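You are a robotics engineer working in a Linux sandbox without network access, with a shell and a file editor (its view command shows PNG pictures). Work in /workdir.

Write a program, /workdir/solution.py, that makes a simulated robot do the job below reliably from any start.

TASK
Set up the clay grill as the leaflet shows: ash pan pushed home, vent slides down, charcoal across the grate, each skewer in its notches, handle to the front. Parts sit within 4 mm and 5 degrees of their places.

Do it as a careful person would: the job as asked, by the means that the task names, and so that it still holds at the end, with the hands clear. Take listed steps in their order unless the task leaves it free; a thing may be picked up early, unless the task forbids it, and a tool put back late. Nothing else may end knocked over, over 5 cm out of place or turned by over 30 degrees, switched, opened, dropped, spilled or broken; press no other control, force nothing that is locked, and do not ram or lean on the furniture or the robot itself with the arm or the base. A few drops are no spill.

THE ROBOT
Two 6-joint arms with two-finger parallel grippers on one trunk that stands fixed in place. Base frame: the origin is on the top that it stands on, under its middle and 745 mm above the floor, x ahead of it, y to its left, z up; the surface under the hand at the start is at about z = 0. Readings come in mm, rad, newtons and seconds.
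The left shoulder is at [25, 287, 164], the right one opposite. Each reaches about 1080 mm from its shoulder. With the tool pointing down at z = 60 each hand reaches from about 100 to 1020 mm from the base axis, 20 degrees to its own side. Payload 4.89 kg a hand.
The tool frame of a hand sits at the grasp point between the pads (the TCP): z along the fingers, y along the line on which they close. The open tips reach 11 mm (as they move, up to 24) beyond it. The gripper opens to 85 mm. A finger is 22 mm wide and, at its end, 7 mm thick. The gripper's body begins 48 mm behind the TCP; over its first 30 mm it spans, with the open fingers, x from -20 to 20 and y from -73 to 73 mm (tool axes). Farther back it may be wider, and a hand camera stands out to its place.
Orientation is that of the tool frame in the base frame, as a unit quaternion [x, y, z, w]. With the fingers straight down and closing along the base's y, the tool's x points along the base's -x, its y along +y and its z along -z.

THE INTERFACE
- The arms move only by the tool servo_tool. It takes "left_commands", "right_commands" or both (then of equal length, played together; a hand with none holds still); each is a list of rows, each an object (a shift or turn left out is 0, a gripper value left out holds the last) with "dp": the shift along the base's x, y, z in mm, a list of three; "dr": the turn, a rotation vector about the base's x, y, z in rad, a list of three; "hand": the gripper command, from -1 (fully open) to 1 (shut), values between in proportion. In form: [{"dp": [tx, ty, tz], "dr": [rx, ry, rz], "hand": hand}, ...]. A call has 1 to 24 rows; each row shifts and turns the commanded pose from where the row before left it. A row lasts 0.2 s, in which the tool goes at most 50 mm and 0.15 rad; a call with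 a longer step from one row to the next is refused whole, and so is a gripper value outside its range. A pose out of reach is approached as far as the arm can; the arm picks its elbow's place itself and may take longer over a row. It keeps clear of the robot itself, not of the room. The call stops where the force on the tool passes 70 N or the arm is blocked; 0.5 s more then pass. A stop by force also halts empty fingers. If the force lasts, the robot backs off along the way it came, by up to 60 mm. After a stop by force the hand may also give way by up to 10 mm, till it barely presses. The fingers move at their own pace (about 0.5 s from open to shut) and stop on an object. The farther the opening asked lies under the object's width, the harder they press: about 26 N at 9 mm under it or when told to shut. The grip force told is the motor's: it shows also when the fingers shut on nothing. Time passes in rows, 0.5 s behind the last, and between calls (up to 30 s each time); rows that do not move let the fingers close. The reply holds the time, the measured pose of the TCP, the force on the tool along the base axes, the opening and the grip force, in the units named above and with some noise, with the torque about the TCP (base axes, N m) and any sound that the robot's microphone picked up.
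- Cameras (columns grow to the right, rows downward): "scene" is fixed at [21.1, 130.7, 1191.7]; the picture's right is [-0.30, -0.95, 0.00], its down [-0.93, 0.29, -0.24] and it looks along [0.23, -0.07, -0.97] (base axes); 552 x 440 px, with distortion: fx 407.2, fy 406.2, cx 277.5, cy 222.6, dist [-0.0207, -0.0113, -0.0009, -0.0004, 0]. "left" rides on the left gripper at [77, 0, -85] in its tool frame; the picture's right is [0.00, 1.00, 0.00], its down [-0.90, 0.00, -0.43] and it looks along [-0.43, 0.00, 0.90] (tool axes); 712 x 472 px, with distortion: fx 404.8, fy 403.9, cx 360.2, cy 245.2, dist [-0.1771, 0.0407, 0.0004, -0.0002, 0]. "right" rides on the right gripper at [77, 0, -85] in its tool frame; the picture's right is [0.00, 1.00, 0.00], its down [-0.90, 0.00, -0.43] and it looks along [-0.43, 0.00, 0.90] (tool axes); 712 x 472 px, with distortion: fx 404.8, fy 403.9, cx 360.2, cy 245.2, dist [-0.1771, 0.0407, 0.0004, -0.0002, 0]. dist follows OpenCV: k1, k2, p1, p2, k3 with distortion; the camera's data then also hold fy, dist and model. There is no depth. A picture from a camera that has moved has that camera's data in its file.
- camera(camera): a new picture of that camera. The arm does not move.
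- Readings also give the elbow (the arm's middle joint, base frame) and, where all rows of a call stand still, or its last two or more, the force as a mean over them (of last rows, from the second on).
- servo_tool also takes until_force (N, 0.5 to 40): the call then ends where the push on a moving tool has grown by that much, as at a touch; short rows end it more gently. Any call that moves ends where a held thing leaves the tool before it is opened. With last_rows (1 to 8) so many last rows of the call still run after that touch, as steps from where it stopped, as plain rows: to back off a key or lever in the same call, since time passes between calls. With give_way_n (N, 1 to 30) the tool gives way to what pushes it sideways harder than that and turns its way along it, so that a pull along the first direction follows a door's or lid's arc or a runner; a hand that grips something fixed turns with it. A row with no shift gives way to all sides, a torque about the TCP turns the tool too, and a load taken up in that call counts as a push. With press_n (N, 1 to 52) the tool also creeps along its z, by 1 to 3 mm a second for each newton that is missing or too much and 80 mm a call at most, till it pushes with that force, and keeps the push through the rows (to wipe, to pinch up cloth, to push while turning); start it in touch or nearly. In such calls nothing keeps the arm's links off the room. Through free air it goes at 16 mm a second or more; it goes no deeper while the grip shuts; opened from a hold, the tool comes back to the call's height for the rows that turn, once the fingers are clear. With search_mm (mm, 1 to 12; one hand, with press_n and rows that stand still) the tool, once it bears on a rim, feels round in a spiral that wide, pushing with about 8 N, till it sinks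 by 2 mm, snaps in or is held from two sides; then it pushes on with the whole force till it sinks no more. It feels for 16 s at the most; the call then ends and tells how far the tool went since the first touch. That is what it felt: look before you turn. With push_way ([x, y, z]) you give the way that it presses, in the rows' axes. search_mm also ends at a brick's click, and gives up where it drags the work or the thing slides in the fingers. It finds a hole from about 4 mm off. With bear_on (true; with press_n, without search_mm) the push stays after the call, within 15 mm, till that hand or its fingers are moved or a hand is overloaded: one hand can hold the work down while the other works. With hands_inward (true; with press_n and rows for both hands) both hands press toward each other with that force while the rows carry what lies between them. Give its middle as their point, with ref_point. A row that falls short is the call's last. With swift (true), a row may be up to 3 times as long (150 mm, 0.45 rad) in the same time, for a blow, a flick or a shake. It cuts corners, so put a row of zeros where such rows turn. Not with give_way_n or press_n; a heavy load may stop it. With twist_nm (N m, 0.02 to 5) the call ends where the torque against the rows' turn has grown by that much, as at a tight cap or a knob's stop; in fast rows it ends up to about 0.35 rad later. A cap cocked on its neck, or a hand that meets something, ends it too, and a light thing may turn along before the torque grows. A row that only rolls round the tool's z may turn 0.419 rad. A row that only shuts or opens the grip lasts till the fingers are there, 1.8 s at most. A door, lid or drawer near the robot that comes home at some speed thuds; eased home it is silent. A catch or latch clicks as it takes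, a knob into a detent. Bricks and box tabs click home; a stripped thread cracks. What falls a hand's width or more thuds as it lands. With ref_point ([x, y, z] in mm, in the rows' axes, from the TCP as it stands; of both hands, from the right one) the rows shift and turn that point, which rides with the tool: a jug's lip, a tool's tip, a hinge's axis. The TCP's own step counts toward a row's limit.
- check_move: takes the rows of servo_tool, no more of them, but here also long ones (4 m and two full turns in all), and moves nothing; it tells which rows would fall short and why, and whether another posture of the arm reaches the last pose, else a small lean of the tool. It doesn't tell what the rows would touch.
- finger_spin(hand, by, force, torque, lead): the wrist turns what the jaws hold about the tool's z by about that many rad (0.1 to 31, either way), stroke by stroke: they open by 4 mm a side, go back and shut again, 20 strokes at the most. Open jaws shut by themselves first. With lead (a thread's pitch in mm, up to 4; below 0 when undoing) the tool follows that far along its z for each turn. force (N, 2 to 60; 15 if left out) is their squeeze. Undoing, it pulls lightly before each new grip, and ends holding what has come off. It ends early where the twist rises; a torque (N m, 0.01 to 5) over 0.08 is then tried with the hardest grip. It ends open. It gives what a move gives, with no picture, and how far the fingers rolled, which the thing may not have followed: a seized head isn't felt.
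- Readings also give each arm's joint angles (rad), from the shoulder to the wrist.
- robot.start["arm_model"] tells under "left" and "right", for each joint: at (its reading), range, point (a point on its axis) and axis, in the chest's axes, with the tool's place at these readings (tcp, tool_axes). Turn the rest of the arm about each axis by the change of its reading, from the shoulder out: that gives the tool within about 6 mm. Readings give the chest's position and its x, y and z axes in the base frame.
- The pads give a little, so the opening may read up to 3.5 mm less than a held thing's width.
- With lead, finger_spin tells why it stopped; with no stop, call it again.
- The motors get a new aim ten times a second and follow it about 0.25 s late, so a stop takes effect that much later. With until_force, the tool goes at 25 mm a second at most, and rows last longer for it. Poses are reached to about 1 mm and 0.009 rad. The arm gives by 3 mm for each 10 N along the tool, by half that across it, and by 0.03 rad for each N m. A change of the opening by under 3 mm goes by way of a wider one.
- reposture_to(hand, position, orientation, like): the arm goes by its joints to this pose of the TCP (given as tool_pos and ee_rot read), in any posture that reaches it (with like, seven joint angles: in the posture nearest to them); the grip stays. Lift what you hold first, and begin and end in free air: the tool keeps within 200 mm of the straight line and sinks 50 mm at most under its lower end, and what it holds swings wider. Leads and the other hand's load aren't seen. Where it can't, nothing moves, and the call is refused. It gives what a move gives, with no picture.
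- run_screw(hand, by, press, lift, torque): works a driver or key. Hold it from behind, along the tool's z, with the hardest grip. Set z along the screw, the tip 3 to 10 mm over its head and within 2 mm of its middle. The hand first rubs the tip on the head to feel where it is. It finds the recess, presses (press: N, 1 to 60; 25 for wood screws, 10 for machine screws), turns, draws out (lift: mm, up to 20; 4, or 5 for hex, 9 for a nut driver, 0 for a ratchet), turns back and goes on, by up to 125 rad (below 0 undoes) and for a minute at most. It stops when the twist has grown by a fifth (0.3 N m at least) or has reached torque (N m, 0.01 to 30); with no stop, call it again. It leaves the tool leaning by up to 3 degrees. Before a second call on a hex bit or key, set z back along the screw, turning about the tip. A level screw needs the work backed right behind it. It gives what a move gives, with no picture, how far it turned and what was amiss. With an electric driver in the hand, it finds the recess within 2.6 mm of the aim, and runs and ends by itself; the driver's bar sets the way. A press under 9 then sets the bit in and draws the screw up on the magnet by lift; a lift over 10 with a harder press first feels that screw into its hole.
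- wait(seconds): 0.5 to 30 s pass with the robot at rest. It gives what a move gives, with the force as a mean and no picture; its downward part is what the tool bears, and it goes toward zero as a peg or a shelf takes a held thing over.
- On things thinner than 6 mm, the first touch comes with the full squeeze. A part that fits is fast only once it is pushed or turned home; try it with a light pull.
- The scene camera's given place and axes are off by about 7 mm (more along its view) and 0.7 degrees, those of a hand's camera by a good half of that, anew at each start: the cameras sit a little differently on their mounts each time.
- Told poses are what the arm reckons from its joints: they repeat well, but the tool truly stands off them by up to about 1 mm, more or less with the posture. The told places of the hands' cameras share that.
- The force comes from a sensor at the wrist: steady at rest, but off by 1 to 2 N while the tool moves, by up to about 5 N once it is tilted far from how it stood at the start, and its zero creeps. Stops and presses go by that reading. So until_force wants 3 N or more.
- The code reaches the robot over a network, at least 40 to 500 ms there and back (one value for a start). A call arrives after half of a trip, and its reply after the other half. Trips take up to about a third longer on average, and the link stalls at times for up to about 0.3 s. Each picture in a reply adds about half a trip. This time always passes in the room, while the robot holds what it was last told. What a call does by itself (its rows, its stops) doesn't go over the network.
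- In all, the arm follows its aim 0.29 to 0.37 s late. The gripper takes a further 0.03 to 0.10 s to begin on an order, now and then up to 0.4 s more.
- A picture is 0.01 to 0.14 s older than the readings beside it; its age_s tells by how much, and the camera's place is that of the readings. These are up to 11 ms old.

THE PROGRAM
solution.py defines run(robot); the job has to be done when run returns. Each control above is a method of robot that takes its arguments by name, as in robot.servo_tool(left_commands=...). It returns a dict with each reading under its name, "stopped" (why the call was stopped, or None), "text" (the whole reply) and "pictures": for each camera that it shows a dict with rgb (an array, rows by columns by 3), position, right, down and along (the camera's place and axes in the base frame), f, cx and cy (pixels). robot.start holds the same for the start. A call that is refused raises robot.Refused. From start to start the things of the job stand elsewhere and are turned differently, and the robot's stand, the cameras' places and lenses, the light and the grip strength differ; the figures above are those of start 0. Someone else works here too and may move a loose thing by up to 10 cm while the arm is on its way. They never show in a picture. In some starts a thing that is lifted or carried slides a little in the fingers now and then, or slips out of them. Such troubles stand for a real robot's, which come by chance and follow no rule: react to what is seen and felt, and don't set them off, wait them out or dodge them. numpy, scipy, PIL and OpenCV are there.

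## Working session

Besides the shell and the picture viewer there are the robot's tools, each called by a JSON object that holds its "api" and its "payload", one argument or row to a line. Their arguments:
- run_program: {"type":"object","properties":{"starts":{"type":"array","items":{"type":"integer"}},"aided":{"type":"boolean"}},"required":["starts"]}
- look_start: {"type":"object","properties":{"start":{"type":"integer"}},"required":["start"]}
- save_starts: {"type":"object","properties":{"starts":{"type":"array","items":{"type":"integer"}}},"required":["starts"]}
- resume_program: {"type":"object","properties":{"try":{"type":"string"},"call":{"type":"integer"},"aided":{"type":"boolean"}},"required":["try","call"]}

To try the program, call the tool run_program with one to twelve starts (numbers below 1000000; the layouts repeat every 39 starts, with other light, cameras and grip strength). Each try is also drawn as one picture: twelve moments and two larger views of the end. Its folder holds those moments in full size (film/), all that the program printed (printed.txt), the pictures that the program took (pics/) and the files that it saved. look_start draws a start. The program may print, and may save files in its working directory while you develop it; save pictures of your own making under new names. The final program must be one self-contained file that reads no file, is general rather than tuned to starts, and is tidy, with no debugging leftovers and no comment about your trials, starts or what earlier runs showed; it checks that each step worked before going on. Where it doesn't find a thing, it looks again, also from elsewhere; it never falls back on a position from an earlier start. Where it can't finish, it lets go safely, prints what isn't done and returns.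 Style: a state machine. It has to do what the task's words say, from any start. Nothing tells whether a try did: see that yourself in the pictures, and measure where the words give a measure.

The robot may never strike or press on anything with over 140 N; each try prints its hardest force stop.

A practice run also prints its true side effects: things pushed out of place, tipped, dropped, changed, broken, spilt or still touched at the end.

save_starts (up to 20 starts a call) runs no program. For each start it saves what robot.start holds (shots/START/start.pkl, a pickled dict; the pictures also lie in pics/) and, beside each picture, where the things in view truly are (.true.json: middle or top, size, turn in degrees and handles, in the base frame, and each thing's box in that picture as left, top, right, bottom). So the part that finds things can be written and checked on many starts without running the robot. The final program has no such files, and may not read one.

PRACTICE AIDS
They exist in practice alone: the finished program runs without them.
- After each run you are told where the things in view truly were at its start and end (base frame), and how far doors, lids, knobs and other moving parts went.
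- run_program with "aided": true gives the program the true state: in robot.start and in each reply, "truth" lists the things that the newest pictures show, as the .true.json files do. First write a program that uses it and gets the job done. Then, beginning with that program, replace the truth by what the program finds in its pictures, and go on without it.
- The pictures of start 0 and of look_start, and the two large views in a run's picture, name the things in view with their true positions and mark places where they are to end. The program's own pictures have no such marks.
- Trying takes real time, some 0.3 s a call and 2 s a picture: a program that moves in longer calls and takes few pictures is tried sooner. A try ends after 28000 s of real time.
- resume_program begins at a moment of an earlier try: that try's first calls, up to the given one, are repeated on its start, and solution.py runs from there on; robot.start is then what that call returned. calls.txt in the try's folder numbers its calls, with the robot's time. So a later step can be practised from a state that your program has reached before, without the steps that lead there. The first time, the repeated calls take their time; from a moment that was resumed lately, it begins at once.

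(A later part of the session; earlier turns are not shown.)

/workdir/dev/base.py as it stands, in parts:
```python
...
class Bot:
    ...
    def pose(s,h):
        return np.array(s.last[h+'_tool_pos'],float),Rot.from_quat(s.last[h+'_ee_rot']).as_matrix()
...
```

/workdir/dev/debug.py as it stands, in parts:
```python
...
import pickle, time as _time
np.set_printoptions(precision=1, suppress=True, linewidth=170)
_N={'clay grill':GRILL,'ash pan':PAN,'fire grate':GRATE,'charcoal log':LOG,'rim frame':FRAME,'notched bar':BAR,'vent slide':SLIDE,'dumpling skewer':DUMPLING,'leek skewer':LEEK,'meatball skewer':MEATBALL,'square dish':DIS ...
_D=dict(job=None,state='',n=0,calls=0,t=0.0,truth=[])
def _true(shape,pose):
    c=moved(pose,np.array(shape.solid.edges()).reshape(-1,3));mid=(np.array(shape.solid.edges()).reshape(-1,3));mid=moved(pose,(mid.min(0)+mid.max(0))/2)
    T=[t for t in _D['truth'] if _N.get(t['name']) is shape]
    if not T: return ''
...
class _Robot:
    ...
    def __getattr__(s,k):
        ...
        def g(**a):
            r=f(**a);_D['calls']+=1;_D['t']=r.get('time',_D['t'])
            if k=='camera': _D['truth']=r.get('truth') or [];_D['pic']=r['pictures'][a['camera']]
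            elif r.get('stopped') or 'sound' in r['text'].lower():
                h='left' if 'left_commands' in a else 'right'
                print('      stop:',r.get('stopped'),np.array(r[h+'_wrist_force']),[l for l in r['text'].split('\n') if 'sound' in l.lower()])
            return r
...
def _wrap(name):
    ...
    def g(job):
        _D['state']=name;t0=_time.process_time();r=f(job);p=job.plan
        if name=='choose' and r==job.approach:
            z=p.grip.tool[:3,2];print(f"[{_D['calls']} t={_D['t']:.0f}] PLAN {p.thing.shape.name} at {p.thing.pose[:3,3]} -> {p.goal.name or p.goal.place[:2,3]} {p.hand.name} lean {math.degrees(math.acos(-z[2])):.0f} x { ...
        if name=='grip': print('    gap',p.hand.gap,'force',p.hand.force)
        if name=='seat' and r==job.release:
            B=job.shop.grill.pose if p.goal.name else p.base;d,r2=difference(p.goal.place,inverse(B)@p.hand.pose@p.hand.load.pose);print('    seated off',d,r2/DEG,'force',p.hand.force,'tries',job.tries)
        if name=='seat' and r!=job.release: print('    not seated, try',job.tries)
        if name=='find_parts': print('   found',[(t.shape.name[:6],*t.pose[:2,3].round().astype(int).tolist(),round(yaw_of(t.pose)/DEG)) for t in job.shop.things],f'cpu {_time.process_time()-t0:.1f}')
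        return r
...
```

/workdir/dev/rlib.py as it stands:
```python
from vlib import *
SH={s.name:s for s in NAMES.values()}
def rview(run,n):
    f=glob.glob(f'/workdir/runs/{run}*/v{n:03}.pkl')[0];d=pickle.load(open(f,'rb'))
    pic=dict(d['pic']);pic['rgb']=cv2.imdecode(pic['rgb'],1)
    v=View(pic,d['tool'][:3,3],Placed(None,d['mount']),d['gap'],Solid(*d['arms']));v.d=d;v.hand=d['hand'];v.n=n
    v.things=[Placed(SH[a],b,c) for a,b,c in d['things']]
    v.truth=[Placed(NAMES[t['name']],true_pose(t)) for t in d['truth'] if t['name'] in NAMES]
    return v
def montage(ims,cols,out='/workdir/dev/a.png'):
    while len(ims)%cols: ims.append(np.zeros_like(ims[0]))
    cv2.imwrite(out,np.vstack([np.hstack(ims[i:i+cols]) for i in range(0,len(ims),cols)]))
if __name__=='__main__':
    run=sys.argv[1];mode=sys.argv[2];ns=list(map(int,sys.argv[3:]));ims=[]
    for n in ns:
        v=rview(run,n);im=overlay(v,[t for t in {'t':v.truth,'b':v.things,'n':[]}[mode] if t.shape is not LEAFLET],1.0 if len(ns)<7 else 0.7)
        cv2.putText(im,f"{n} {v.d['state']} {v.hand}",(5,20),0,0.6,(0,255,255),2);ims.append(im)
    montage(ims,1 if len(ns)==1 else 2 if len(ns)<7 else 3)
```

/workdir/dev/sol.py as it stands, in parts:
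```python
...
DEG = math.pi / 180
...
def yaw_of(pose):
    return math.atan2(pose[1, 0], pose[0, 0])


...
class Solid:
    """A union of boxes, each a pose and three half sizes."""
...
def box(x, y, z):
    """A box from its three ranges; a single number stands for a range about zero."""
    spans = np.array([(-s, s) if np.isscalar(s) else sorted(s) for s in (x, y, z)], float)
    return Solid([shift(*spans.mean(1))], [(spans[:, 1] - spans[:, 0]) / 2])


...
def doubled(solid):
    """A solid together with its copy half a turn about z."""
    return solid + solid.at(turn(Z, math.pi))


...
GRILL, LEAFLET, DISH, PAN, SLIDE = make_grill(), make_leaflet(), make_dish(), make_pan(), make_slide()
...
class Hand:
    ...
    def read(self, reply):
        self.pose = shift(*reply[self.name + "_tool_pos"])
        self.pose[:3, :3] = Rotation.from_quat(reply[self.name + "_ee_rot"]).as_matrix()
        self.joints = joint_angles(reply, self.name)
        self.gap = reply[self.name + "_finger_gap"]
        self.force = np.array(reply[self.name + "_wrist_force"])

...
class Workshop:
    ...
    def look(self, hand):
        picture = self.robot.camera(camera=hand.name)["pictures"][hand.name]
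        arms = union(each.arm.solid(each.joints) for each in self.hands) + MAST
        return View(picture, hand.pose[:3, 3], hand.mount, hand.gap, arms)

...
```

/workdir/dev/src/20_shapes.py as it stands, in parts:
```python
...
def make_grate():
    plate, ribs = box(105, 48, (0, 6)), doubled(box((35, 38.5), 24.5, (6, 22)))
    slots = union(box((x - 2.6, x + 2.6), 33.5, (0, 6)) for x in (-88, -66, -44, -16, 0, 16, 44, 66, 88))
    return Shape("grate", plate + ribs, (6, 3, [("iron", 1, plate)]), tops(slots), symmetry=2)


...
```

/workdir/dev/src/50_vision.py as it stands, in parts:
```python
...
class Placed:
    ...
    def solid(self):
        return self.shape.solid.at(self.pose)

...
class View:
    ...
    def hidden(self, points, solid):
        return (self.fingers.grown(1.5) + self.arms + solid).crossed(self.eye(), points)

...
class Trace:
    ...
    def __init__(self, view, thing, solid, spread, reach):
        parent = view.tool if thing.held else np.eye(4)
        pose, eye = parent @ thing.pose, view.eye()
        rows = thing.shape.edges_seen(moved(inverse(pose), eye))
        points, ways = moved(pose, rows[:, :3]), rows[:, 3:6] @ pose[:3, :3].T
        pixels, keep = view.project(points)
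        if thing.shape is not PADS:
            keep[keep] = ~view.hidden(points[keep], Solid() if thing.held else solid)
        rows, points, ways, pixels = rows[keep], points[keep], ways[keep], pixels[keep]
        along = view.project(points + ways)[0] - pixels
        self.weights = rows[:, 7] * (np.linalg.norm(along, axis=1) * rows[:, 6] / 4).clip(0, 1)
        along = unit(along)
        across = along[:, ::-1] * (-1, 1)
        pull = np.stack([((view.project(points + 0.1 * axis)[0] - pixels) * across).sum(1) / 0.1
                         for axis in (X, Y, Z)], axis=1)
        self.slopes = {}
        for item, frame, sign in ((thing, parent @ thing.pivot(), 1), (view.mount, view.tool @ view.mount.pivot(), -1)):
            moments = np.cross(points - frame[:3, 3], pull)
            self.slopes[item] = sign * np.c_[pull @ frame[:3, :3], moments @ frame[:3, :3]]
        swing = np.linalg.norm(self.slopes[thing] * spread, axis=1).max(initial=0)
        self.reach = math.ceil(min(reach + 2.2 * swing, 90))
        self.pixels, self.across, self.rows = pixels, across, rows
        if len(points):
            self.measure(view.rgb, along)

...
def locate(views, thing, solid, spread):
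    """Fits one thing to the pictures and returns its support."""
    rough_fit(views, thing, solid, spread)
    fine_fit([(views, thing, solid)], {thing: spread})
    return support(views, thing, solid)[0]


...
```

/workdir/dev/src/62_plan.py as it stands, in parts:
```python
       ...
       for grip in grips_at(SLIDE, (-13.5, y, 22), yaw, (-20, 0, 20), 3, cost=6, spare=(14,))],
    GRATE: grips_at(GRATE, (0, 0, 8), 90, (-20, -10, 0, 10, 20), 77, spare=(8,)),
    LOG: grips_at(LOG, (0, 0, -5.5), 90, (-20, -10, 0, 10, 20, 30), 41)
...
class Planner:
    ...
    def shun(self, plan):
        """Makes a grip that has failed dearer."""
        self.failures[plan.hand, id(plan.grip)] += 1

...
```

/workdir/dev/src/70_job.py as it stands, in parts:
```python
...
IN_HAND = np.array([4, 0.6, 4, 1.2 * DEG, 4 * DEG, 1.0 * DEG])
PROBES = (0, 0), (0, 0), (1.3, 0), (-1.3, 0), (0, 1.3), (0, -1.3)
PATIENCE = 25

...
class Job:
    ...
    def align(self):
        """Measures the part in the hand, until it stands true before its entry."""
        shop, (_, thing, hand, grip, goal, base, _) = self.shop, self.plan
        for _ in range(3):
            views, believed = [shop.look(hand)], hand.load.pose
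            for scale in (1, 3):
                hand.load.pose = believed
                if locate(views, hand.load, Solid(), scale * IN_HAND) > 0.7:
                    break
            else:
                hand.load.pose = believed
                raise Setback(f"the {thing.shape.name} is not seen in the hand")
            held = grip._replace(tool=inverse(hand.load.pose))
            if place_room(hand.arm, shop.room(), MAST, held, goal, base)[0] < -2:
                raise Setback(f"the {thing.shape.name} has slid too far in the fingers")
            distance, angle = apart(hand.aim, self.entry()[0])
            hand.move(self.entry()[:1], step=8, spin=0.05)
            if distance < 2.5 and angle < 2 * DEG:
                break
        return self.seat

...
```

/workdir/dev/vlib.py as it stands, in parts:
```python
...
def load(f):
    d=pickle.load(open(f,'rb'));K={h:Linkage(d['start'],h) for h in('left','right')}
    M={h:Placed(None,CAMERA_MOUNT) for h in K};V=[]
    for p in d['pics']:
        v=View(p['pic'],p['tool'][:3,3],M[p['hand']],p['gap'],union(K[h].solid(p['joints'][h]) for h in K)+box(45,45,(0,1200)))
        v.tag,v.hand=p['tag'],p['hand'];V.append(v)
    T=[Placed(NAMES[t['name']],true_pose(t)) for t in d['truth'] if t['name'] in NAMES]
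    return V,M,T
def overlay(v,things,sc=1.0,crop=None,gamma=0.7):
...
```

View /workdir/dev/a.png

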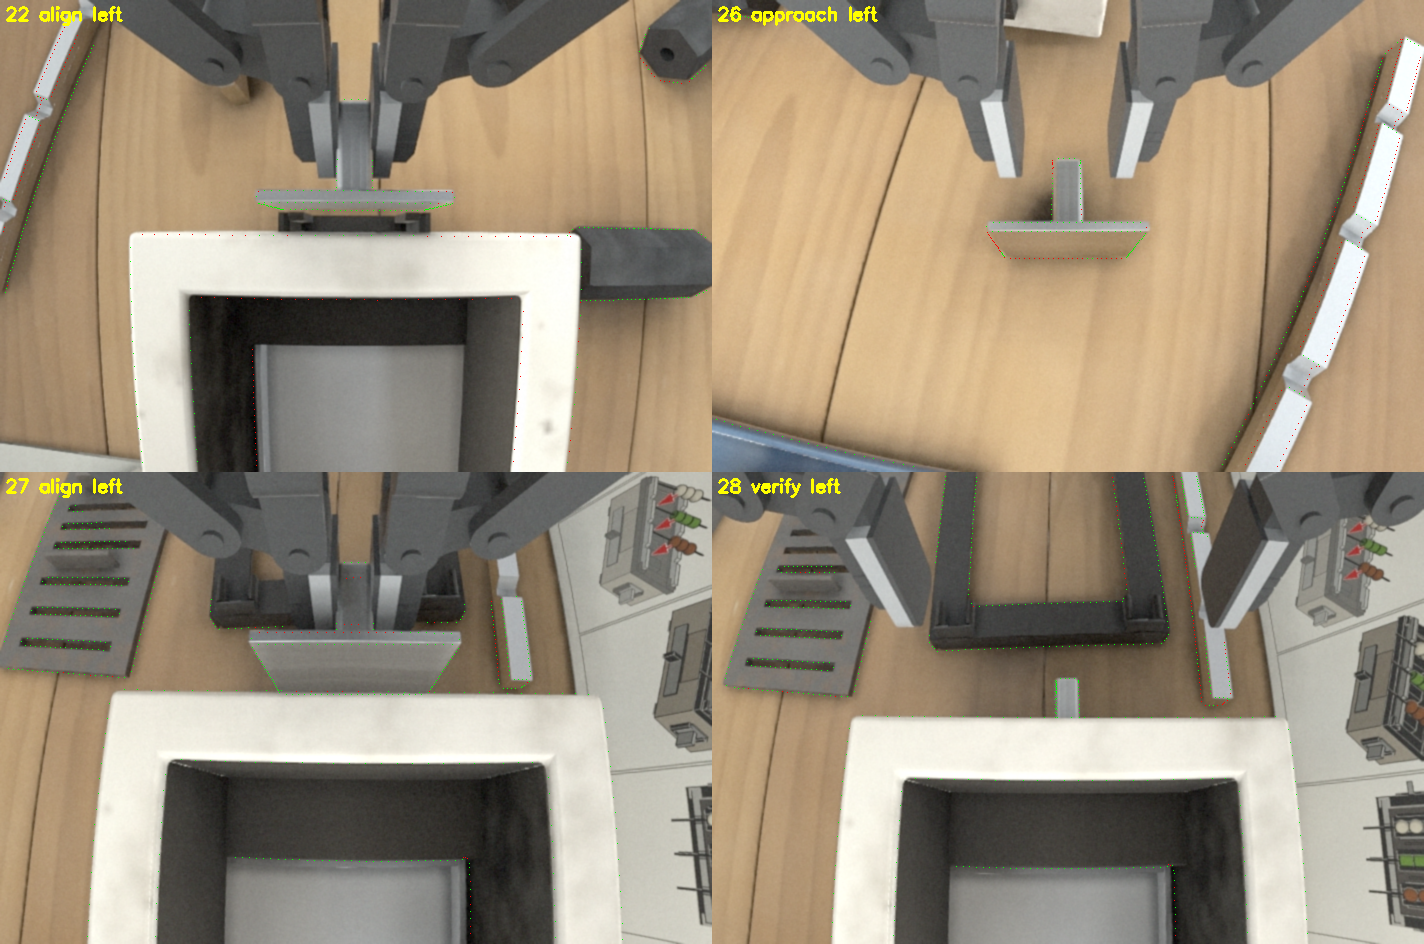

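```bash
cd /workdir/dev && python3 - <<'E'
def sub(p,*pairs):
    s=open(p).read()
    for a,b in pairs:
        assert s.count(a)==1,(p,a,s.count(a))
        s=s.replace(a,b)
    open(p,'w').write(s)
sub('rlib.py',("runs/{run}*/v","runs/{run}/v"))
sub('src/20_shapes.py',("doubled(box((35, 38.5), 24.5, (6, 22)))","doubled(box((31, 35), 25, (6, 22)))"))
sub('src/50_vision.py',("view.hidden(points[keep], Solid() if thing.held else solid)","view.hidden(points[keep], solid)"))
sub('src/62_plan.py',("(-20, -10, 0, 10, 20), 77, spare=(8,))","(-20, -10, 0, 10, 20), 70, spare=(15,))"))
sub('src/70_job.py',("""        for _ in range(3):
            views, believed = [shop.look(hand)], hand.load.pose
            for scale in (1, 3):
                hand.load.pose = believed
                if locate(views, hand.load, Solid(), scale * IN_HAND) > 0.7:""","""        for _ in range(3 if goal.name else 0):
            views, believed = [shop.look(hand)], hand.load.pose
            for scale in (1, 3):
                hand.load.pose = believed
                if locate(views, hand.load, shop.solid(), scale * IN_HAND) > 0.7:"""),
("""                hand.load.pose = believed
                raise""","""                hand.load.pose = believed
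                self.planner.shun(self.plan)
                raise"""),("PATIENCE = 25","PATIENCE = 8"))
s=open('debug.py').read()
s=s.replace("np.set_printoptions(precision=1, suppress=True, linewidth=170)\n","""np.set_printoptions(precision=1, suppress=True, linewidth=170)
import builtins
def print(*a):
    with open('log.txt','a') as f: builtins.print(*a,file=f)
    if str(a[0])[:4] in('Setb','Not ','The ','Ther','call'): builtins.print(*[str(x)[:90] for x in a])
""")
s=s.replace("print('      stop:',r.get('stopped'),","print('      stop:',(r.get('stopped') or '').replace('the force on the tool changed by as much as was asked; the commanded pose now lies on the row\\'s line, as far along as the tool got','touch'),")
s=s.replace("if name=='find_parts': print('   found',[(t.shape.name[:6],*t.pose[:2,3].round().astype(int).tolist(),round(yaw_of(t.pose)/DEG)) for t in job.shop.things]","if name=='find_parts': print('   found',[(t.shape.name[:6],*t.pose[:2,3].round().astype(int).tolist(),round(yaw_of(t.pose)/DEG)) for t in job.shop.things if id(t) not in known]")
s=s.replace("_D['state']=name;t0","known=[id(t) for t in job.shop.things];_D['state']=name;t0")
open('debug.py','w').write(s)
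open('ed.py','w').write('''def sub(p,*pairs):
    s=open(p).read()
    for a,b in pairs:
        assert s.count(a)==1,(p,a,s.count(a))
        s=s.replace(a,b)
    open(p,'w').write(s)
def between(p,a,b,new):
    s=open(p).read();i=s.index(a);j=s.index(b,i) if b else len(s)
    open(p,'w').write(s[:i]+new+s[j:])
''')
E
./build.sh dev/debug.py
```

```text
(no output)
```

{"api": "run_program", "payload": {
  "starts": [15,18,1],
  "aided": true
}}

```text
start 15: the program ran to its end; ended at 348 s after 192 calls; force stops 0; side effects: none; picture: runs/014_start15/film.png
truly, at the start (base frame, mm): clay grill middle [419.0, 96.0, 58.0], turned -90.0 degrees; ash pan middle [243.0, 118.0, 15.0], turned -84.0 degrees; fire grate middle [245.0, 368.0, 11.0], turned -94.0 degrees; charcoal log middle [256.0, -13.0, 18.0], turned -91.0 degrees; charcoal log middle [150.0, -62.0, 18.0], turned 167.0 degrees; charcoal log middle [197.0, -166.0, 18.0], turned 129.0 degrees; vent slide middle [325.0, -142.0, 22.0], turned -94.0 degrees; vent slide middle [487.0, -116.0, 22.0], turned 100.0 degrees; rim frame middle [402.0, 423.0, 13.0], turned -87.0 degrees; notched bar middle [507.0, 380.0, 8.0], turned -90.0 degrees; notched bar middle [610.0, -102.0, 8.0], turned 69.0 degrees; dumpling skewer middle [395.0, -308.0, 18.0], turned -86.0 degrees; leek skewer middle [399.0, -360.0, 16.0], turned -86.0 degrees; meatball skewer middle [392.0, -256.0, 18.0], turned -86.0 degrees; leaflet middle [642.0, 327.0, 133.0], turned -90.0 degrees; square dish middle [397.0, -308.0, 6.0], turned -86.0 degrees
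truly, at the end (base frame, mm): clay grill middle [419.0, 96.0, 58.0], turned -90.0 degrees; ash pan middle [393.0, 94.0, 41.0], turned -90.0 degrees; fire grate middle [419.0, 95.0, 69.0], turned -90.0 degrees; charcoal log middle [418.0, 161.0, 82.0], turned -89.0 degrees; charcoal log middle [150.0, -62.0, 18.0], turned 167.0 degrees; charcoal log middle [419.0, 31.0, 82.0], turned 90.0 degrees; vent slide middle [420.0, -45.0, 52.0], turned -90.0 degrees; vent slide middle [417.0, 236.0, 52.0], turned 90.0 degrees; rim frame middle [402.0, 423.0, 13.0], turned -87.0 degrees; notched bar middle [507.0, 380.0, 8.0], turned -90.0 degrees; notched bar middle [610.0, -102.0, 8.0], turned 69.0 degrees; dumpling skewer middle [395.0, -308.0, 18.0], turned -86.0 degrees; leek skewer middle [399.0, -360.0, 16.0], turned -86.0 degrees; meatball skewer middle [392.0, -256.0, 18.0], turned -86.0 degrees
Setback: there is no way to the ash pan
Setback: there is no way to the ash pan
Setback: there is no way to the ash pan
There is no way to bring the middle log to its place.
Not done: middle log, rim frame, back bar, front bar, dumpling skewer, leek skewer, meatba
calls 192 pics 47 time 347.7 cpu 40.029704715

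start 18: the program ran to its end; ended at 243 s after 134 calls; force stops 0; side effects: none; picture: runs/014_start18/film.png
truly, at the start (base frame, mm): clay grill middle [503.0, 34.0, 58.0], turned -96.0 degrees; ash pan middle [268.0, 47.0, 15.0], turned -107.0 degrees; fire grate middle [215.0, 311.0, 11.0], turned -85.0 degrees; charcoal log middle [349.0, -111.0, 18.0], turned -56.0 degrees; charcoal log middle [90.0, -59.0, 18.0], turned 17.0 degrees; charcoal log middle [245.0, -339.0, 18.0], turned 171.0 degrees; vent slide middle [252.0, -93.0, 22.0], turned -99.0 degrees; vent slide middle [442.0, -172.0, 22.0], turned 103.0 degrees; rim frame middle [399.0, 327.0, 13.0], turned -84.0 degrees; notched bar middle [564.0, 356.0, 8.0], turned -84.0 degrees; notched bar middle [720.0, -314.0, 8.0], turned 101.0 degrees; dumpling skewer middle [468.0, -354.0, 18.0], turned 76.0 degrees; leek skewer middle [437.0, -399.0, 16.0], turned -104.0 degrees; meatball skewer middle [462.0, -298.0, 18.0], turned -104.0 degrees; leaflet middle [699.0, 280.0, 133.0], turned -90.0 degrees; square dish middle [451.0, -349.0, 6.0], turned -104.0 degrees
truly, at the end (base frame, mm): clay grill middle [503.0, 34.0, 58.0], turned -96.0 degrees; ash pan middle [478.0, 36.0, 41.0], turned -96.0 degrees; fire grate middle [215.0, 311.0, 11.0], turned -85.0 degrees; charcoal log middle [349.0, -111.0, 18.0], turned -56.0 degrees; charcoal log middle [90.0, -59.0, 18.0], turned 17.0 degrees; charcoal log middle [245.0, -339.0, 18.0], turned 171.0 degrees; vent slide middle [487.0, -106.0, 52.0], turned -96.0 degrees; vent slide middle [519.0, 174.0, 52.0], turned 84.0 degrees; rim frame middle [399.0, 327.0, 13.0], turned -84.0 degrees; notched bar middle [564.0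, 356.0, 8.0], turned -84.0 degrees; notched bar middle [720.0, -314.0, 8.0], turned 101.0 degrees; dumpling skewer middle [468.0, -354.0, 18.0], turned 76.0 degrees; leek skewer middle [437.0, -399.0, 16.0], turned -104.0 degrees; meatball skewer middle [462.0, -298.0, 18.0], turned -104.0 degrees; leaflet middle [699.0, 280.0, 133.0], turned -90.0 degrees
Setback: there is no way to the ash pan
Setback: there is no way to the vent slide
Setback: there is no way to the grate
Setback: there is no way to the grate
Setback: there is no way to the grate
Setback: there is no way to the grate
Setback: there is no way to the grate
Setback: there is no way to the grate
Not done: grate, left log, right log, middle log, rim frame, back bar, front bar, dumpling
calls 134 pics 30 time 243.5 cpu 30.228125109

start 1: the program ran to its end; ended at 255 s after 129 calls; force stops 0; side effects: kg grate is still touched; picture: runs/014_start1/film.png
truly, at the start (base frame, mm): clay grill middle [467.0, 40.0, 58.0], turned -95.0 degrees; ash pan middle [300.0, 62.0, 15.0], turned -89.0 degrees; fire grate middle [272.0, 331.0, 11.0], turned -109.0 degrees; charcoal log middle [242.0, -293.0, 18.0], turned 156.0 degrees; charcoal log middle [179.0, 118.0, 18.0], turned -170.0 degrees; charcoal log middle [256.0, -444.0, 18.0], turned 36.0 degrees; vent slide middle [372.0, -150.0, 22.0], turned -76.0 degrees; vent slide middle [505.0, -157.0, 22.0], turned 116.0 degrees; rim frame middle [449.0, 367.0, 13.0], turned 91.0 degrees; notched bar middle [566.0, 341.0, 8.0], turned -91.0 degrees; notched bar middle [672.0, -141.0, 8.0], turned 136.0 degrees; dumpling skewer middle [444.0, -303.0, 18.0], turned -95.0 degrees; leek skewer middle [439.0, -354.0, 16.0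], turned -95.0 degrees; meatball skewer middle [449.0, -251.0, 18.0], turned -95.0 degrees; leaflet middle [690.0, 276.0, 133.0], turned -89.0 degrees; square dish middle [446.0, -303.0, 6.0], turned -95.0 degrees
truly, at the end (base frame, mm): clay grill middle [467.0, 40.0, 58.0], turned -95.0 degrees; ash pan middle [441.0, 43.0, 41.0], turned -95.0 degrees; fire grate middle [304.0, -205.0, 441.0], turned 107.0 degrees; charcoal log middle [242.0, -293.0, 18.0], turned 156.0 degrees; charcoal log middle [179.0, 118.0, 18.0], turned -170.0 degrees; charcoal log middle [256.0, -444.0, 18.0], turned 36.0 degrees; vent slide middle [456.0, -100.0, 52.0], turned -95.0 degrees; vent slide middle [479.0, 180.0, 52.0], turned 85.0 degrees; rim frame middle [449.0, 367.0, 13.0], turned 91.0 degrees; notched bar middle [566.0, 341.0, 8.0], turned -91.0 degrees; notched bar middle [672.0, -141.0, 8.0], turned 136.0 degrees; dumpling skewer middle [444.0, -303.0, 18.0], turned -95.0 degrees; leek skewer middle [439.0, -354.0, 16.0], turned -95.0 degrees; meatball skewer middle [449.0, -251.0, 18.0], turned -95.0 degrees
Setback: there is no way to the ash pan
Setback: there is no way to carry the grate
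Not done: grate, left log, right log, middle log, rim frame, back bar, front bar, dumpling
calls 129 pics 33 time 254.6 cpu 32.094396991
```

```bash
cd /workdir/runs && cut -c1-200 014_start15/log.txt | tail -n +2 | grep -v "found \[\]"; echo; cut -c1-200 014_start1/log.txt | tail -8; echo;  cut -c1-200 014_start18/log.txt | grep -E "PLAN|Setb"
```

```text
    fit v[1, 2] finger pads held s=0.67 last=[0.64, 114.54] d=[4.6 1.2 8.2] r=[0. 0. 0.] 
    fit v[1, 2] finger pads held s=0.53 last=[0.52, 119.7] d=[ 4.7  1.6 -4. ] r=[0. 0. 0.] 
    fit v[1, 2] finger pads held s=0.53 last=[0.52, 119.7] d=[ 4.7 -3.4 -4.1] r=[0. 0. 0.] 
    fit v[1, 2] finger pads held s=0.41 last=[0.43, 115.97] d=[-0.3  2.1 -2.5] r=[0. 0. 0.] 
    fit v[1, 2] finger pads held s=0.67 last=[0.64, 114.54] d=[-0.4  6.2  8.2] r=[0. 0. 0.] 
    fit v[1, 2] finger pads held s=0.96 last=[0.92, 118.29] d=[3.6 4.  1.8] r=[0. 0. 0.] 
    fit v[1, 2] finger pads held s=0.96 last=[0.92, 118.3] d=[ 3.6 -1.   1.8] r=[0. 0. 0.] 
    fit v[1, 2] finger pads held s=0.96 last=[0.92, 118.3] d=[ 3.6 -6.   1.8] r=[0. 0. 0.] 
    fit v[1, 2] finger pads held s=0.43 last=[0.44, 118.0] d=[ 4.6 -5.   2.4] r=[0. 0. 0.] 
    fit v[1, 2] finger pads held s=0.51 last=[0.48, 119.53] d=[-1.4  2.1 -2.4] r=[0. 0. 0.] 
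    fit v[1, 2] finger pads held s=0.96 last=[0.92, 118.29] d=[-1.4  4.   1.8] r=[0. 0. 0.] 
    fit v[1, 2] finger pads held s=0.96 last=[0.92, 118.29] d=[-1.4 -1.   1.8] r=[0. 0. 0.] 
    fit v[1, 2] finger pads held s=0.96 last=[0.92, 118.29] d=[-1.4 -6.   1.8] r=[0. 0. 0.] 
    fit v[1, 2] finger pads held s=0.43 last=[0.45, 118.95] d=[-0.4 -5.  -0. ] r=[0. 0. 0.] 
    fit v[1, 2] finger pads held s=0.56 last=[0.56, 120.0] d=[ 2.   5.2 -7.4] r=[0. 0. 0.] 
    fit v[1, 2] finger pads held s=0.96 last=[0.92, 118.3] d=[-6.4  4.   1.8] r=[0. 0. 0.] 
    fit v[1, 2] finger pads held s=0.96 last=[0.92, 118.3] d=[-6.4 -1.   1.8] r=[0. 0. 0.] 
    fit v[1, 2] finger pads held s=0.60 last=[0.61, 119.7] d=[-0.4 -3.6 -3.3] r=[0. 0. 0.] 
    fit v[1, 2] finger pads held s=0.42 last=[0.39, 117.1] d=[ 1.6 -0.3  3.5] r=[0. 0. 0.] 
    fit v[1, 2] finger pads held s=0.44 last=[0.4, 118.11] d=[2.4 1.7 0.7] r=[0. 0. 0.] 
    fit v[1, 2] finger pads held s=0.42 last=[0.35, 115.99] d=[ 2.4 -3.3  4.7] r=[0. 0. 0.] 
    fit v[1, 2] finger pads held s=0.64 last=[0.64, 119.06] d=[-10.   -1.8  -0.3] r=[0. 0. 0.] 
    fit v[1, 2] finger pads held s=0.40 last=[0.37, 115.67] d=[0.6 0.4 5.6] r=[0. 0. 0.] 
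    fit v[1, 2] finger pads held s=0.47 last=[0.45, 119.15] d=[ 0.7 -4.7 -1.7] r=[0. 0. 0.] 
    fit v[1, 2, 3, 4] finger pads held s=0.72 last=[0.73, 114.0] d=[ 0.1 -0.   6.6] r=[0. 0. 0.] 
    fit v[1, 2, 3, 4] finger pads held s=0.69 last=[0.69, 112.0] d=[ 0.1 -0.   1. ] r=[0. 0. 0.] 
    fit v[1, 2, 3, 4] finger pads held s=0.74 last=[0.75, 116.0] d=[ 0.  -0.  -0.1] r=[0. 0. 0.] 
    fit v[1, 2, 3, 4] finger pads held s=0.94 last=[0.96, 118.3] d=[-0.   0.   7.8] r=[0. 0. 0.] 
    fit v[1, 2, 3, 4] finger pads held s=0.94 last=[0.96, 118.3] d=[-0.   0.   3.8] r=[0. 0. 0.] 
    fit v[1, 2, 3, 4] finger pads held s=0.94 last=[0.96, 118.3] d=[-0.   0.  -0.2] r=[0. 0. 0.] 
    fit v[1, 2, 3, 4] finger pads held s=0.94 last=[0.96, 118.3] d=[-0.   0.  -4.2] r=[0. 0. 0.] 
    fit v[1, 2, 3, 4] finger pads held s=0.94 last=[0.96, 118.3] d=[-0.   0.  -8.2] r=[0. 0. 0.] 
    fit v[1, 2, 3, 4] finger pads held s=0.69 last=[0.77, 109.86] d=[-0.  -0.  -0.1] r=[0. 0. 0.] 
    fit v[1, 2, 3, 4] finger pads held s=0.50 last=[0.63, 100.12] d=[-0.   0.   4.8] r=[0. 0. 0.] 
    fit v[5, 6] finger pads held s=0.37 last=[0.38, 114.04] d=[-1.3 -1.  -3.5] r=[0. 0. 0.] 
    fit v[5, 6] finger pads held s=0.43 last=[0.45, 114.71] d=[ 3.5 -1.3  7.8] r=[0. 0. 0.] 
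    fit v[5, 6] finger pads held s=0.42 last=[0.4, 117.79] d=[ 4.5  0.  -5.1] r=[0. 0. 0.] 
    fit v[5, 6] finger pads held s=0.63 last=[0.55, 118.32] d=[ 8.4 -2.4  1.7] r=[0. 0. 0.] 
    fit v[5, 6] finger pads held s=0.43 last=[0.38, 115.64] d=[-1.8  0.9 -1.8] r=[0. 0. 0.] 
    fit v[5, 6] finger pads held s=0.47 last=[0.41, 118.13] d=[2.2 6.5 2.1] r=[0. 0. 0.] 
    fit v[5, 6] finger pads held s=0.57 last=[0.57, 118.88] d=[3.4 2.3 0.2] r=[0. 0. 0.] 
    fit v[5, 6] finger pads held s=0.57 last=[0.57, 118.88] d=[ 3.4 -2.7  0.2] r=[0. 0. 0.] 
    fit v[5, 6] finger pads held s=0.63 last=[0.55, 118.31] d=[ 3.4 -2.4  1.7] r=[0. 0. 0.] 
    fit v[5, 6] finger pads held s=0.54 last=[0.45, 117.42] d=[ 2.3 -6.5  3.6] r=[0. 0. 0.] 
    fit v[5, 6] finger pads held s=0.57 last=[0.57, 118.88] d=[-1.6  7.3  0.2] r=[0. 0. 0.] 
    fit v[5, 6] finger pads held s=0.87 last=[0.8, 119.87] d=[ 2.1  5.  -4.4] r=[0. 0. 0.] 
    fit v[5, 6] finger pads held s=0.87 last=[0.8, 119.87] d=[ 2.1 -0.  -4.4] r=[0. 0. 0.] 
    fit v[5, 6] finger pads held s=0.87 last=[0.8, 119.87] d=[ 2.1 -5.  -4.4] r=[0. 0. 0.] 
    fit v[5, 6] finger pads held s=0.48 last=[0.4, 119.55] d=[ 1.  -9.2 -2.3] r=[0. 0. 0.] 
    fit v[5, 6] finger pads held s=0.38 last=[0.39, 119.52] d=[-1.9  4.  -2.4] r=[0. 0. 0.] 
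    fit v[5, 6] finger pads held s=0.87 last=[0.8, 119.87] d=[-2.9  5.  -4.4] r=[0. 0. 0.] 
    fit v[5, 6] finger pads held s=0.87 last=[0.8, 119.87] d=[-2.9 -0.  -4.4] r=[0. 0. 0.] 
    fit v[5, 6] finger pads held s=0.86 last=[0.79, 119.86] d=[-2.9 -5.  -4.3] r=[0. 0. 0.] 
    fit v[5, 6] finger pads held s=0.40 last=[0.39, 118.91] d=[-1.8 -4.  -0.2] r=[0. 0. 0.] 
    fit v[5, 6] finger pads held s=0.39 last=[0.42, 118.86] d=[ 0.5 -1.1 -1.2] r=[0. 0. 0.] 
    fit v[5, 6] finger pads held s=0.33 last=[0.36, 117.86] d=[ 5.6 -2.7  0.8] r=[0. 0. 0.] 
    fit v[5, 6] finger pads held s=0.87 last=[0.8, 119.87] d=[-7.9 -0.  -4.4] r=[0. 0. 0.] 
    fit v[5, 6] finger pads held s=0.85 last=[0.78, 119.84] d=[-7.9 -5.  -4.1] r=[0. 0. 0.] 
    fit v[5, 6] finger pads held s=0.36 last=[0.36, 118.72] d=[ 0.6  1.1 -0.8] r=[0. 0. 0.] 
    fit v[5, 6, 7, 8] finger pads held s=0.65 last=[0.68, 108.0] d=[-0.   0.1 -0.4] r=[0. 0. 0.] 
    fit v[5, 6, 7, 8] finger pads held s=0.93 last=[0.97, 119.88] d=[0.  0.  9.4] r=[0. 0. 0.] 
    fit v[5, 6, 7, 8] finger pads held s=0.93 last=[0.96, 119.87] d=[0.  0.  5.6] r=[0. 0. 0.] 
    fit v[5, 6, 7, 8] finger pads held s=0.92 last=[0.96, 119.87] d=[0.  0.  1.6] r=[0. 0. 0.] 
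    fit v[5, 6, 7, 8] finger pads held s=0.92 last=[0.96, 119.87] d=[ 0.   0.  -2.4] r=[0. 0. 0.] 
    fit v[5, 6, 7, 8] finger pads held s=0.93 last=[0.96, 119.87] d=[ 0.   0.  -6.4] r=[0. 0. 0.] 
    fit v[5, 6, 7, 8] finger pads held s=0.54 last=[0.54, 111.91] d=[0.  0.  5.5] r=[0. 0. 0.] 
    fit v[5, 6, 7, 8] finger pads held s=0.54 last=[0.54, 111.9] d=[0.  0.  1.5] r=[0. 0. 0.] 
    fit v[5, 6, 7, 8] finger pads held s=0.54 last=[0.54, 111.91] d=[ 0.   0.1 -2.5] r=[0. 0. 0.] 
    fit v[5, 6, 7, 8] finger pads held s=0.32 last=[0.3, 103.66] d=[-0.   0.   1.6] r=[0. 0. 0.] 
   found [('rim fr', 402, 423, 93), ('ash pa', 243, 118, -84), ('grate', 245, 368, 86), ('log', 149, -62, 168), ('log', 256, -13, 89), ('log', 197, -166, 129), ('notche', 507, 380, 90), ('notche', 611
[32 t=68] PLAN ash pan at [242.8 118.3   0. ] -> ash pan left lean 30 x [-0.   0.9  0.5] open 29.6 cost 3.7 cpu 0.5
Setback: there is no way to the ash pan
[35 t=86] PLAN ash pan at [242.8 118.3   0. ] -> ash pan left lean 26 x [-0.   0.9  0.4] open 29.6 cost 4.1 cpu 0.5
Setback: there is no way to the ash pan
[38 t=92] PLAN ash pan at [242.8 118.3   0. ] -> ash pan left lean 35 x [-0.   0.8  0.6] open 29.6 cost 4.3 cpu 0.5
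Setback: there is no way to the ash pan
[41 t=97] PLAN ash pan at [242.8 118.3   0. ] -> ash pan left lean 22 x [-0.   0.9  0.4] open 29.6 cost 4.4 cpu 0.5
    fit v[15] ash pan s=0.94 last=[0.94, 234.11] d=[-0.  -0.5  1.4] r=[0. 0. 0.] vs truth [-0.1 -0.1  1.4] yaw 0.1 tilt 0.0/0
    fit v[15, 16] ash pan s=0.96 last=[0.98, 230.42] d=[ 0.2 -0.  -0.1] r=[0. 0. 0.] vs truth [ 0.1 -0.2  1.3] yaw 0.1 tilt 0.0/0
    gap 7.9 force [ 0.5 -1.1 -1.1]
    fit v[17] ash pan held s=0.95 last=[0.95, 218.0] d=[-2.3  0.2  4.9] r=[-0.4 -0.   0.1] vs truth [-0.   0.1 -3.8] yaw 0.4 tilt 0.3/0
    fit v[18] ash pan held s=0.95 last=[0.95, 218.0] d=[ 0.  -0.1  0. ] r=[-0.1 -0.  -0.1] vs truth [-0.5  0.3 -4. ] yaw 0.4 tilt 0.3/0
      stop: stopped in row 10 (left hand): touch [ 0.1 -1.  -1.4] []
    seated off [ 1.1 -0.7 -0. ] [ 0.1  0.1 -0.2] force [ 0.1 -1.  -1.4] tries 0
    fit v[19, 20] ash pan s=0.84 last=[0.76, 232.32] d=[-1.  -0.9 -0.3] r=[ 0.1  0.3 -0. ] vs truth [0.4 0.1 1. ] yaw 0.4 tilt 0.3/0
[68 t=144] PLAN vent slide at [ 324.5 -141.7    0. ] -> right vent slide left lean 25 x [-0.9  0.   0.4] open 28 cost 2.9 cpu 0.7
    fit v[21] vent slide s=0.95 last=[0.95, 111.41] d=[ 0.2 -1.2 -0.3] r=[ 0.   0.  -0.1] vs truth [-0.3 -0.9 -0.3] yaw 0.3 tilt 0.0/0
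    fit v[21, 22] vent slide s=0.97 last=[0.95, 114.13] d=[ 0.  -0.1 -0.1] r=[0. 0. 0.] vs truth [-0.2 -0.9 -0.3] yaw 0.4 tilt 0.0/0
    gap 10.1 force [-2.3 -0.3 -0.1]
    fit v[23] vent slide held s=0.94 last=[0.94, 90.41] d=[-0.5 -0.1  0.6] r=[ 0.1  0.  -0. ] vs truth [-0.2 -1.6 -1.6] yaw 0.3 tilt 0.5/0
      stop: stopped in row 10 (left hand): touch [-1.7 -0.5  1.4] []
    seated off [ 0.4  0.1 -1.3] [-0.1 -0.2 -0.3] force [-1.7 -0.5  1.4] tries 0
    fit v[24, 25] vent slide s=0.91 last=[0.85, 98.11] d=[-0.  -0.2 -0.3] r=[ 1.8 -0.1  0.1] vs truth [-0.1 -1.2  0. ] yaw -0.4 tilt 1.8/2
[93 t=182] PLAN vent slide at [ 487.5 -116.3    0. ] -> left vent slide left lean 10 x [-1.   0.   0.2] open 28 cost 5.6 cpu 0.3
    fit v[26] vent slide s=0.92 last=[0.92, 108.38] d=[-0.4  0.6  0.2] r=[0.  0.  0.1] vs truth [0.1 0.3 0.2] yaw 0.3 tilt 0.0/0
    fit v[26, 27] vent slide s=0.92 last=[0.89, 110.9] d=[ 0.2 -0.1 -0. ] r=[ 0.  0. -0.] vs truth [0.3 0.1 0.1] yaw 0.2 tilt 0.0/0
    gap 10.1 force [ 0.1 -0.5  0.3]
    fit v[28] vent slide held s=0.88 last=[0.88, 79.07] d=[ 0.8  0.1 -1.5] r=[-0.2 -0.5  0. ] vs truth [0.6 0.2 0.6] yaw 0.2 tilt 0.4/0
      stop: stopped in row 10 (left hand): touch [ 0.8 -0.3  1.3] []
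    seated off [-0.4 -0.1  0.7] [-0.  -0.2 -0.3] force [ 0.8 -0.3  1.3] tries 0
    fit v[29, 30] vent slide s=0.97 last=[0.96, 94.8] d=[-0.1  0.7 -1.7] r=[-0.3  0.5 -0.3] vs truth [ 0.9  0.5 -1.4] yaw 0.2 tilt 0.6/2
[117 t=222] PLAN grate at [244.7 367.9   0. ] -> grate left lean 20 x [0.  0.9 0.3] open 85 cost 4.0 cpu 0.6
    fit v[31] grate s=0.99 last=[0.99, 453.23] d=[ 0.6 -0.5  0.8] r=[ 0.  0. -0.] vs truth [ 0.3 -0.6  0.8] yaw 0.3 tilt 0.0/0
    fit v[31, 32] grate s=0.95 last=[0.89, 394.0] d=[0.2 0.1 0. ] r=[ 0.  0. -0.] vs truth [ 0.5 -0.5  0.8] yaw 0.3 tilt 0.0/0
    gap 69.8 force [-0.6  0.3 -4.7]
    fit v[33] grate held s=0.85 last=[0.85, 318.0] d=[0.4 0.3 1.3] r=[0.2 0.2 0.1] vs truth [-0.3  0.5  1.4] yaw 0.4 tilt 0.0/0
      stop: stopped in row 10 (left hand): touch [-0.6  1.  -3.8] []
    seated off [ 0.   0.3 -0.8] [ 0.  -0.1 -0.2] force [-0.6  1.  -3.8] tries 0
    fit v[34, 35] grate s=0.95 last=[0.94, 431.0] d=[ 0.8 -0.3 -1.2] r=[-0.2 -0.  -0. ] vs truth [ 0.7 -0.   1.1] yaw 0.4 tilt 0.2/0
[140 t=259] PLAN log at [255.8 -12.8  17.8] -> left log left lean 0 x [ 0.  1. -0.] open 63 cost 3.3 cpu 2.5
    fit v[36] log s=0.98 last=[0.98, 141.49] d=[ 0.5 -0.2 -0.3] r=[ 0.   0.  -0.2] vs truth [ 0.2 -0.  -0.5] yaw 0.2 tilt 0.0/0
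    fit v[36, 37] log s=0.99 last=[0.98, 144.0] d=[ 0.1 -0.4  0. ] r=[0. 0. 0.] vs truth [ 0.4 -0.4 -0.4] yaw 0.2 tilt 0.0/0
    gap 40.7 force [ 0.3  0.  -0.6]
    fit v[38] log held s=0.92 last=[0.92, 100.0] d=[-0.1  0.  -1.5] r=[0.1 1.2 0.2] vs truth [ 1.2 -0.3  1.2] yaw -0.4 tilt 0.8/0
      stop: stopped in row 10 (left hand): touch [0.1 0.  1.3] []
    seated off [ 0.2  0.4 -0.8] [0.  0.1 0.1] force [0.1 0.  1.3] tries 0
    fit v[39, 40] log s=0.98 last=[0.97, 137.0] d=[ 0.3 -1.6 -1.5] r=[0.2 0.8 0.1] vs truth [ 0.7 -0.4  0.6] yaw -0.5 tilt 0.8/0
[163 t=295] PLAN log at [ 196.8 -165.6   17.8] -> right log right lean 0 x [ 0.  1. -0.] open 63 cost 3.3 cpu 1.6
    fit v[41] log s=0.98 last=[0.98, 142.18] d=[ 0.6  0.4 -0.5] r=[0. 0. 0.] vs truth [ 0.4  0.9 -0.7] yaw 0.3 tilt 0.0/0
    fit v[41, 42] log s=0.99 last=[0.98, 144.0] d=[0.1 0.1 0.2] r=[ 0.  0. -0.] vs truth [ 0.4  1.  -0.5] yaw 0.3 tilt 0.0/0
    gap 40.7 force [ 0.   0.6 -2. ]
    fit v[43] log held s=0.78 last=[0.78, 93.0] d=[ 3.   0.  -1.5] r=[ 0.1  0.1 -0.1] vs truth [-2.3  0.1  1.2] yaw -0.4 tilt 0.2/0
    fit v[44] log held s=0.91 last=[0.91, 92.0] d=[-2.8  0.   0.4] r=[0.4 1.  0. ] vs truth [ 0.2 -0.   0.8] yaw -0.4 tilt 1.3/0
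    fit v[45] log held s=0.91 last=[0.91, 92.0] d=[-0. -0.  0.] r=[-0.2 -0.  -0. ] vs truth [0.2 0.6 0.3] yaw -0.4 tilt 0.3/1
    seated off [-0.6  0.3 -1.6] [-0.1 -0.2  0. ] force [0.2 0.4 1.9] tries 0
    fit v[46, 47] log s=0.97 last=[0.95, 137.71] d=[-0.1  1.8 -2.2] r=[0.1 0.7 0.2] vs truth [ 0.3 -0.  -0.1] yaw 0.6 tilt 0.8/0
There is no way to bring the middle log to its place.
Not done: middle log, rim frame, back bar, front bar, dumpling skewer, leek skewer, meatball skewer
calls 192 pics 47 time 347.7 cpu 40.029704715

    fit v[30, 31] vent slide s=0.93 last=[0.95, 96.02] d=[-0.4  0.5 -0.2] r=[ 0.1  0.4 -0.3] vs truth [-0.5  0.5 -0.9] yaw 0.1 tilt 0.4/3
[115 t=225] PLAN grate at [271.7 331.6   0. ] -> grate right lean 10 x [-0.  -1.  -0.2] open 85 cost 2.7 cpu 0.2
    fit v[32] grate s=0.97 last=[0.97, 451.0] d=[ 0.5 -0.4  0.3] r=[0. 0. 0.] vs truth [0.2 0.2 0.3] yaw -0.1 tilt 0.0/0
    fit v[32, 33] grate s=0.93 last=[0.89, 420.0] d=[0. 0. 0.] r=[0. 0. 0.] vs truth [0.2 0.2 0.3] yaw -0.1 tilt 0.0/0
    gap 69.9 force [ 0.8 -0.5 -5.3]
Setback: there is no way to carry the grate
Not done: grate, left log, right log, middle log, rim frame, back bar, front bar, dumpling skewer, leek skewer, meatball skewer
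calls 129 pics 33 time 254.6 cpu 32.094396991

[33 t=67] PLAN ash pan at [268.1  47.2   0. ] -> ash pan left lean 30 x [-0.   0.9  0.5] open 29.6 cost 3.7 cpu 0.6
Setback: there is no way to the ash pan
[36 t=86] PLAN ash pan at [268.1  47.2   0. ] -> ash pan left lean 26 x [-0.   0.9  0.4] open 29.6 cost 4.0 cpu 0.6
[61 t=130] PLAN vent slide at [251.  -93.4   0. ] -> right vent slide left lean 25 x [-0.9  0.   0.4] open 28 cost 2.9 cpu 0.6
[88 t=171] PLAN vent slide at [ 441.2 -171.7    0. ] -> left vent slide left lean 10 x [-1.   0.   0.2] open 28 cost 5.1 cpu 0.3
Setback: there is no way to the vent slide
[92 t=177] PLAN vent slide at [ 441.2 -171.7    0. ] -> left vent slide right lean 10 x [-1.   0.   0.2] open 28 cost 5.1 cpu 0.3
[117 t=225] PLAN grate at [214.8 310.8   0. ] -> grate right lean 0 x [-0. -1. -0.] open 85 cost 2.1 cpu 0.2
Setback: there is no way to the grate
[121 t=230] PLAN grate at [214.8 310.8   0. ] -> grate right lean 0 x [ 0.  1. -0.] open 85 cost 2.1 cpu 0.2
Setback: there is no way to the grate
[124 t=233] PLAN grate at [214.8 310.8   0. ] -> grate right lean 10 x [-0.  -1.   0.2] open 85 cost 2.9 cpu 0.2
Setback: there is no way to the grate
[127 t=236] PLAN grate at [214.8 310.8   0. ] -> grate right lean 10 x [ 0.   1.  -0.2] open 85 cost 2.9 cpu 0.2
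Setback: there is no way to the grate
[130 t=239] PLAN grate at [214.8 310.8   0. ] -> grate right lean 10 x [0.  1.  0.2] open 85 cost 3.0 cpu 0.2
Setback: there is no way to the grate
[133 t=242] PLAN grate at [214.8 310.8   0. ] -> grate right lean 10 x [-0.  -1.  -0.2] open 85 cost 3.0 cpu 0.2
Setback: there is no way to the grate
```

```bash
cd /workdir/dev && cat p1.py p4.py; python3 -c "
import pickle,numpy as np
s=pickle.load(open('../shots/0/start.pkl','rb'));print(np.array(s['arm_model']['left']['range']).round(2).tolist());print(np.array(s['arm_model']['right']['range']).round(2).tolist())"; python3 - <<'E'
import sys;sys.path.insert(0,'/workdir/dev')
from rlib import *
ims=[]
v=rview('014_start15',18);ims.append(overlay(v,[t for t in v.things if t.held],1.4,(100,100,612,472)))
v=rview('014_start15',16);ims.append(overlay(v,[t for t in v.things if t.shape is PAN],1.4,(100,100,612,472)))
montage(ims,2)
E
```

```text
from vlib import *
class R: pass
def shop_for(n):
    r=R();r.start=pickle.load(open(f'../shots/{n}/start.pkl','rb'))
    import json
    T={}
    for f in glob.glob(f'../shots/{n}/pics/*.true.json'):
        d=json.load(open(f))
        for t in (d if isinstance(d,list) else d['things']):
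            if t['name'] in NAMES and not (t['name']=='leaflet' and t['centre'][1]>420): T[(t['name'],tuple(t['centre']))]=t
    shop=Workshop(r);shop.things=[Placed(NAMES[t['name']],true_pose(t)) for t in T.values()];shop.fence()
    return shop
if __name__=='__main__':
  for n in map(int,sys.argv[1:]):
    shop=shop_for(n);g=shop.all(GRILL)[0];seated=[g]
    for goal in GOALS:
        th=[t for t in shop.all(goal.shape) if t not in seated]
        if not th: continue
        t=th[0];solid=shop.room(t);loose=union(x.solid() for x in shop.things if x not in seated and x is not t)
        t0=time.time();out=[]
        for h in shop.hands:
            A=[(pick_room(h.arm,solid,t,gr)[0],max(place_room(h.arm,solid,loose,gr,goal._replace(place=goal.place@sp),g.pose)[0] for sp in t.shape.turns),gr.final) for gr in GRIPS[t.shape]]
            A=np.array(A);F=A[A[:,2]>0]
            out.append(f'{h.name[0]} pick {(A[:,0]>1.5).sum():2}/{(F[:,0]>1.5).sum():2} {A[:,0].max():5.1f} place {(F[:,1]>0).sum():2} {F[:,1].max():5.1f} both {((F[:,0]>1.5)&(F[:,1]>0)).sum():2}')
        print(n,goal.name.ljust(17),len(GRIPS[t.shape]),' | '.join(out),round(time.time()-t0,1))
        t.pose=g.pose@goal.place;seated.append(t)
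from p1 import *
def desc(p):
    z=p.grip.tool[:3,2]
    return f'{p.hand.name[0]}{round(math.degrees(math.acos(-z[2])))}/{p.cost:.0f}'
for n in map(int,sys.argv[1:]):
    shop=shop_for(n);shop.grill=g=shop.all(GRILL)[0];pl=Planner(shop);out=[];t0=time.time()
    if abs(wrapped(yaw_of(g.pose)+math.pi/2))>1.5: g.pose=g.pose@turn(Z,math.pi)
    for goal in GOALS:
        if not shop.loose(goal.shape): continue
        for k in range(5):
            p=pl.next_move(goal)
            if not p: out.append('FAIL:'+goal.name);break
            p.thing.pose=p.base@p.goal.place
            if p.goal.name: shop.seated[goal.name]=p.thing;out.append(goal.name.split()[-1][:3]+':'+desc(p));break
            out.append(f'[{p.thing.shape.name.split()[-1]} {desc(p)} ->{p.thing.pose[:2,3].round()}]')
    print(n,round(time.time()-t0),' '.join(out),flush=True)
[[-2.97, 2.97], [-1.66, 1.95], [0.0, 0.0], [0.03, 2.86], [-1.15, 4.76], [-2.97, 2.97], [-3.05, 3.05]]
[[-2.97, 2.97], [-1.66, 1.95], [0.0, 0.0], [0.03, 2.86], [-1.15, 4.76], [-2.97, 2.97], [-3.05, 3.05]]
```

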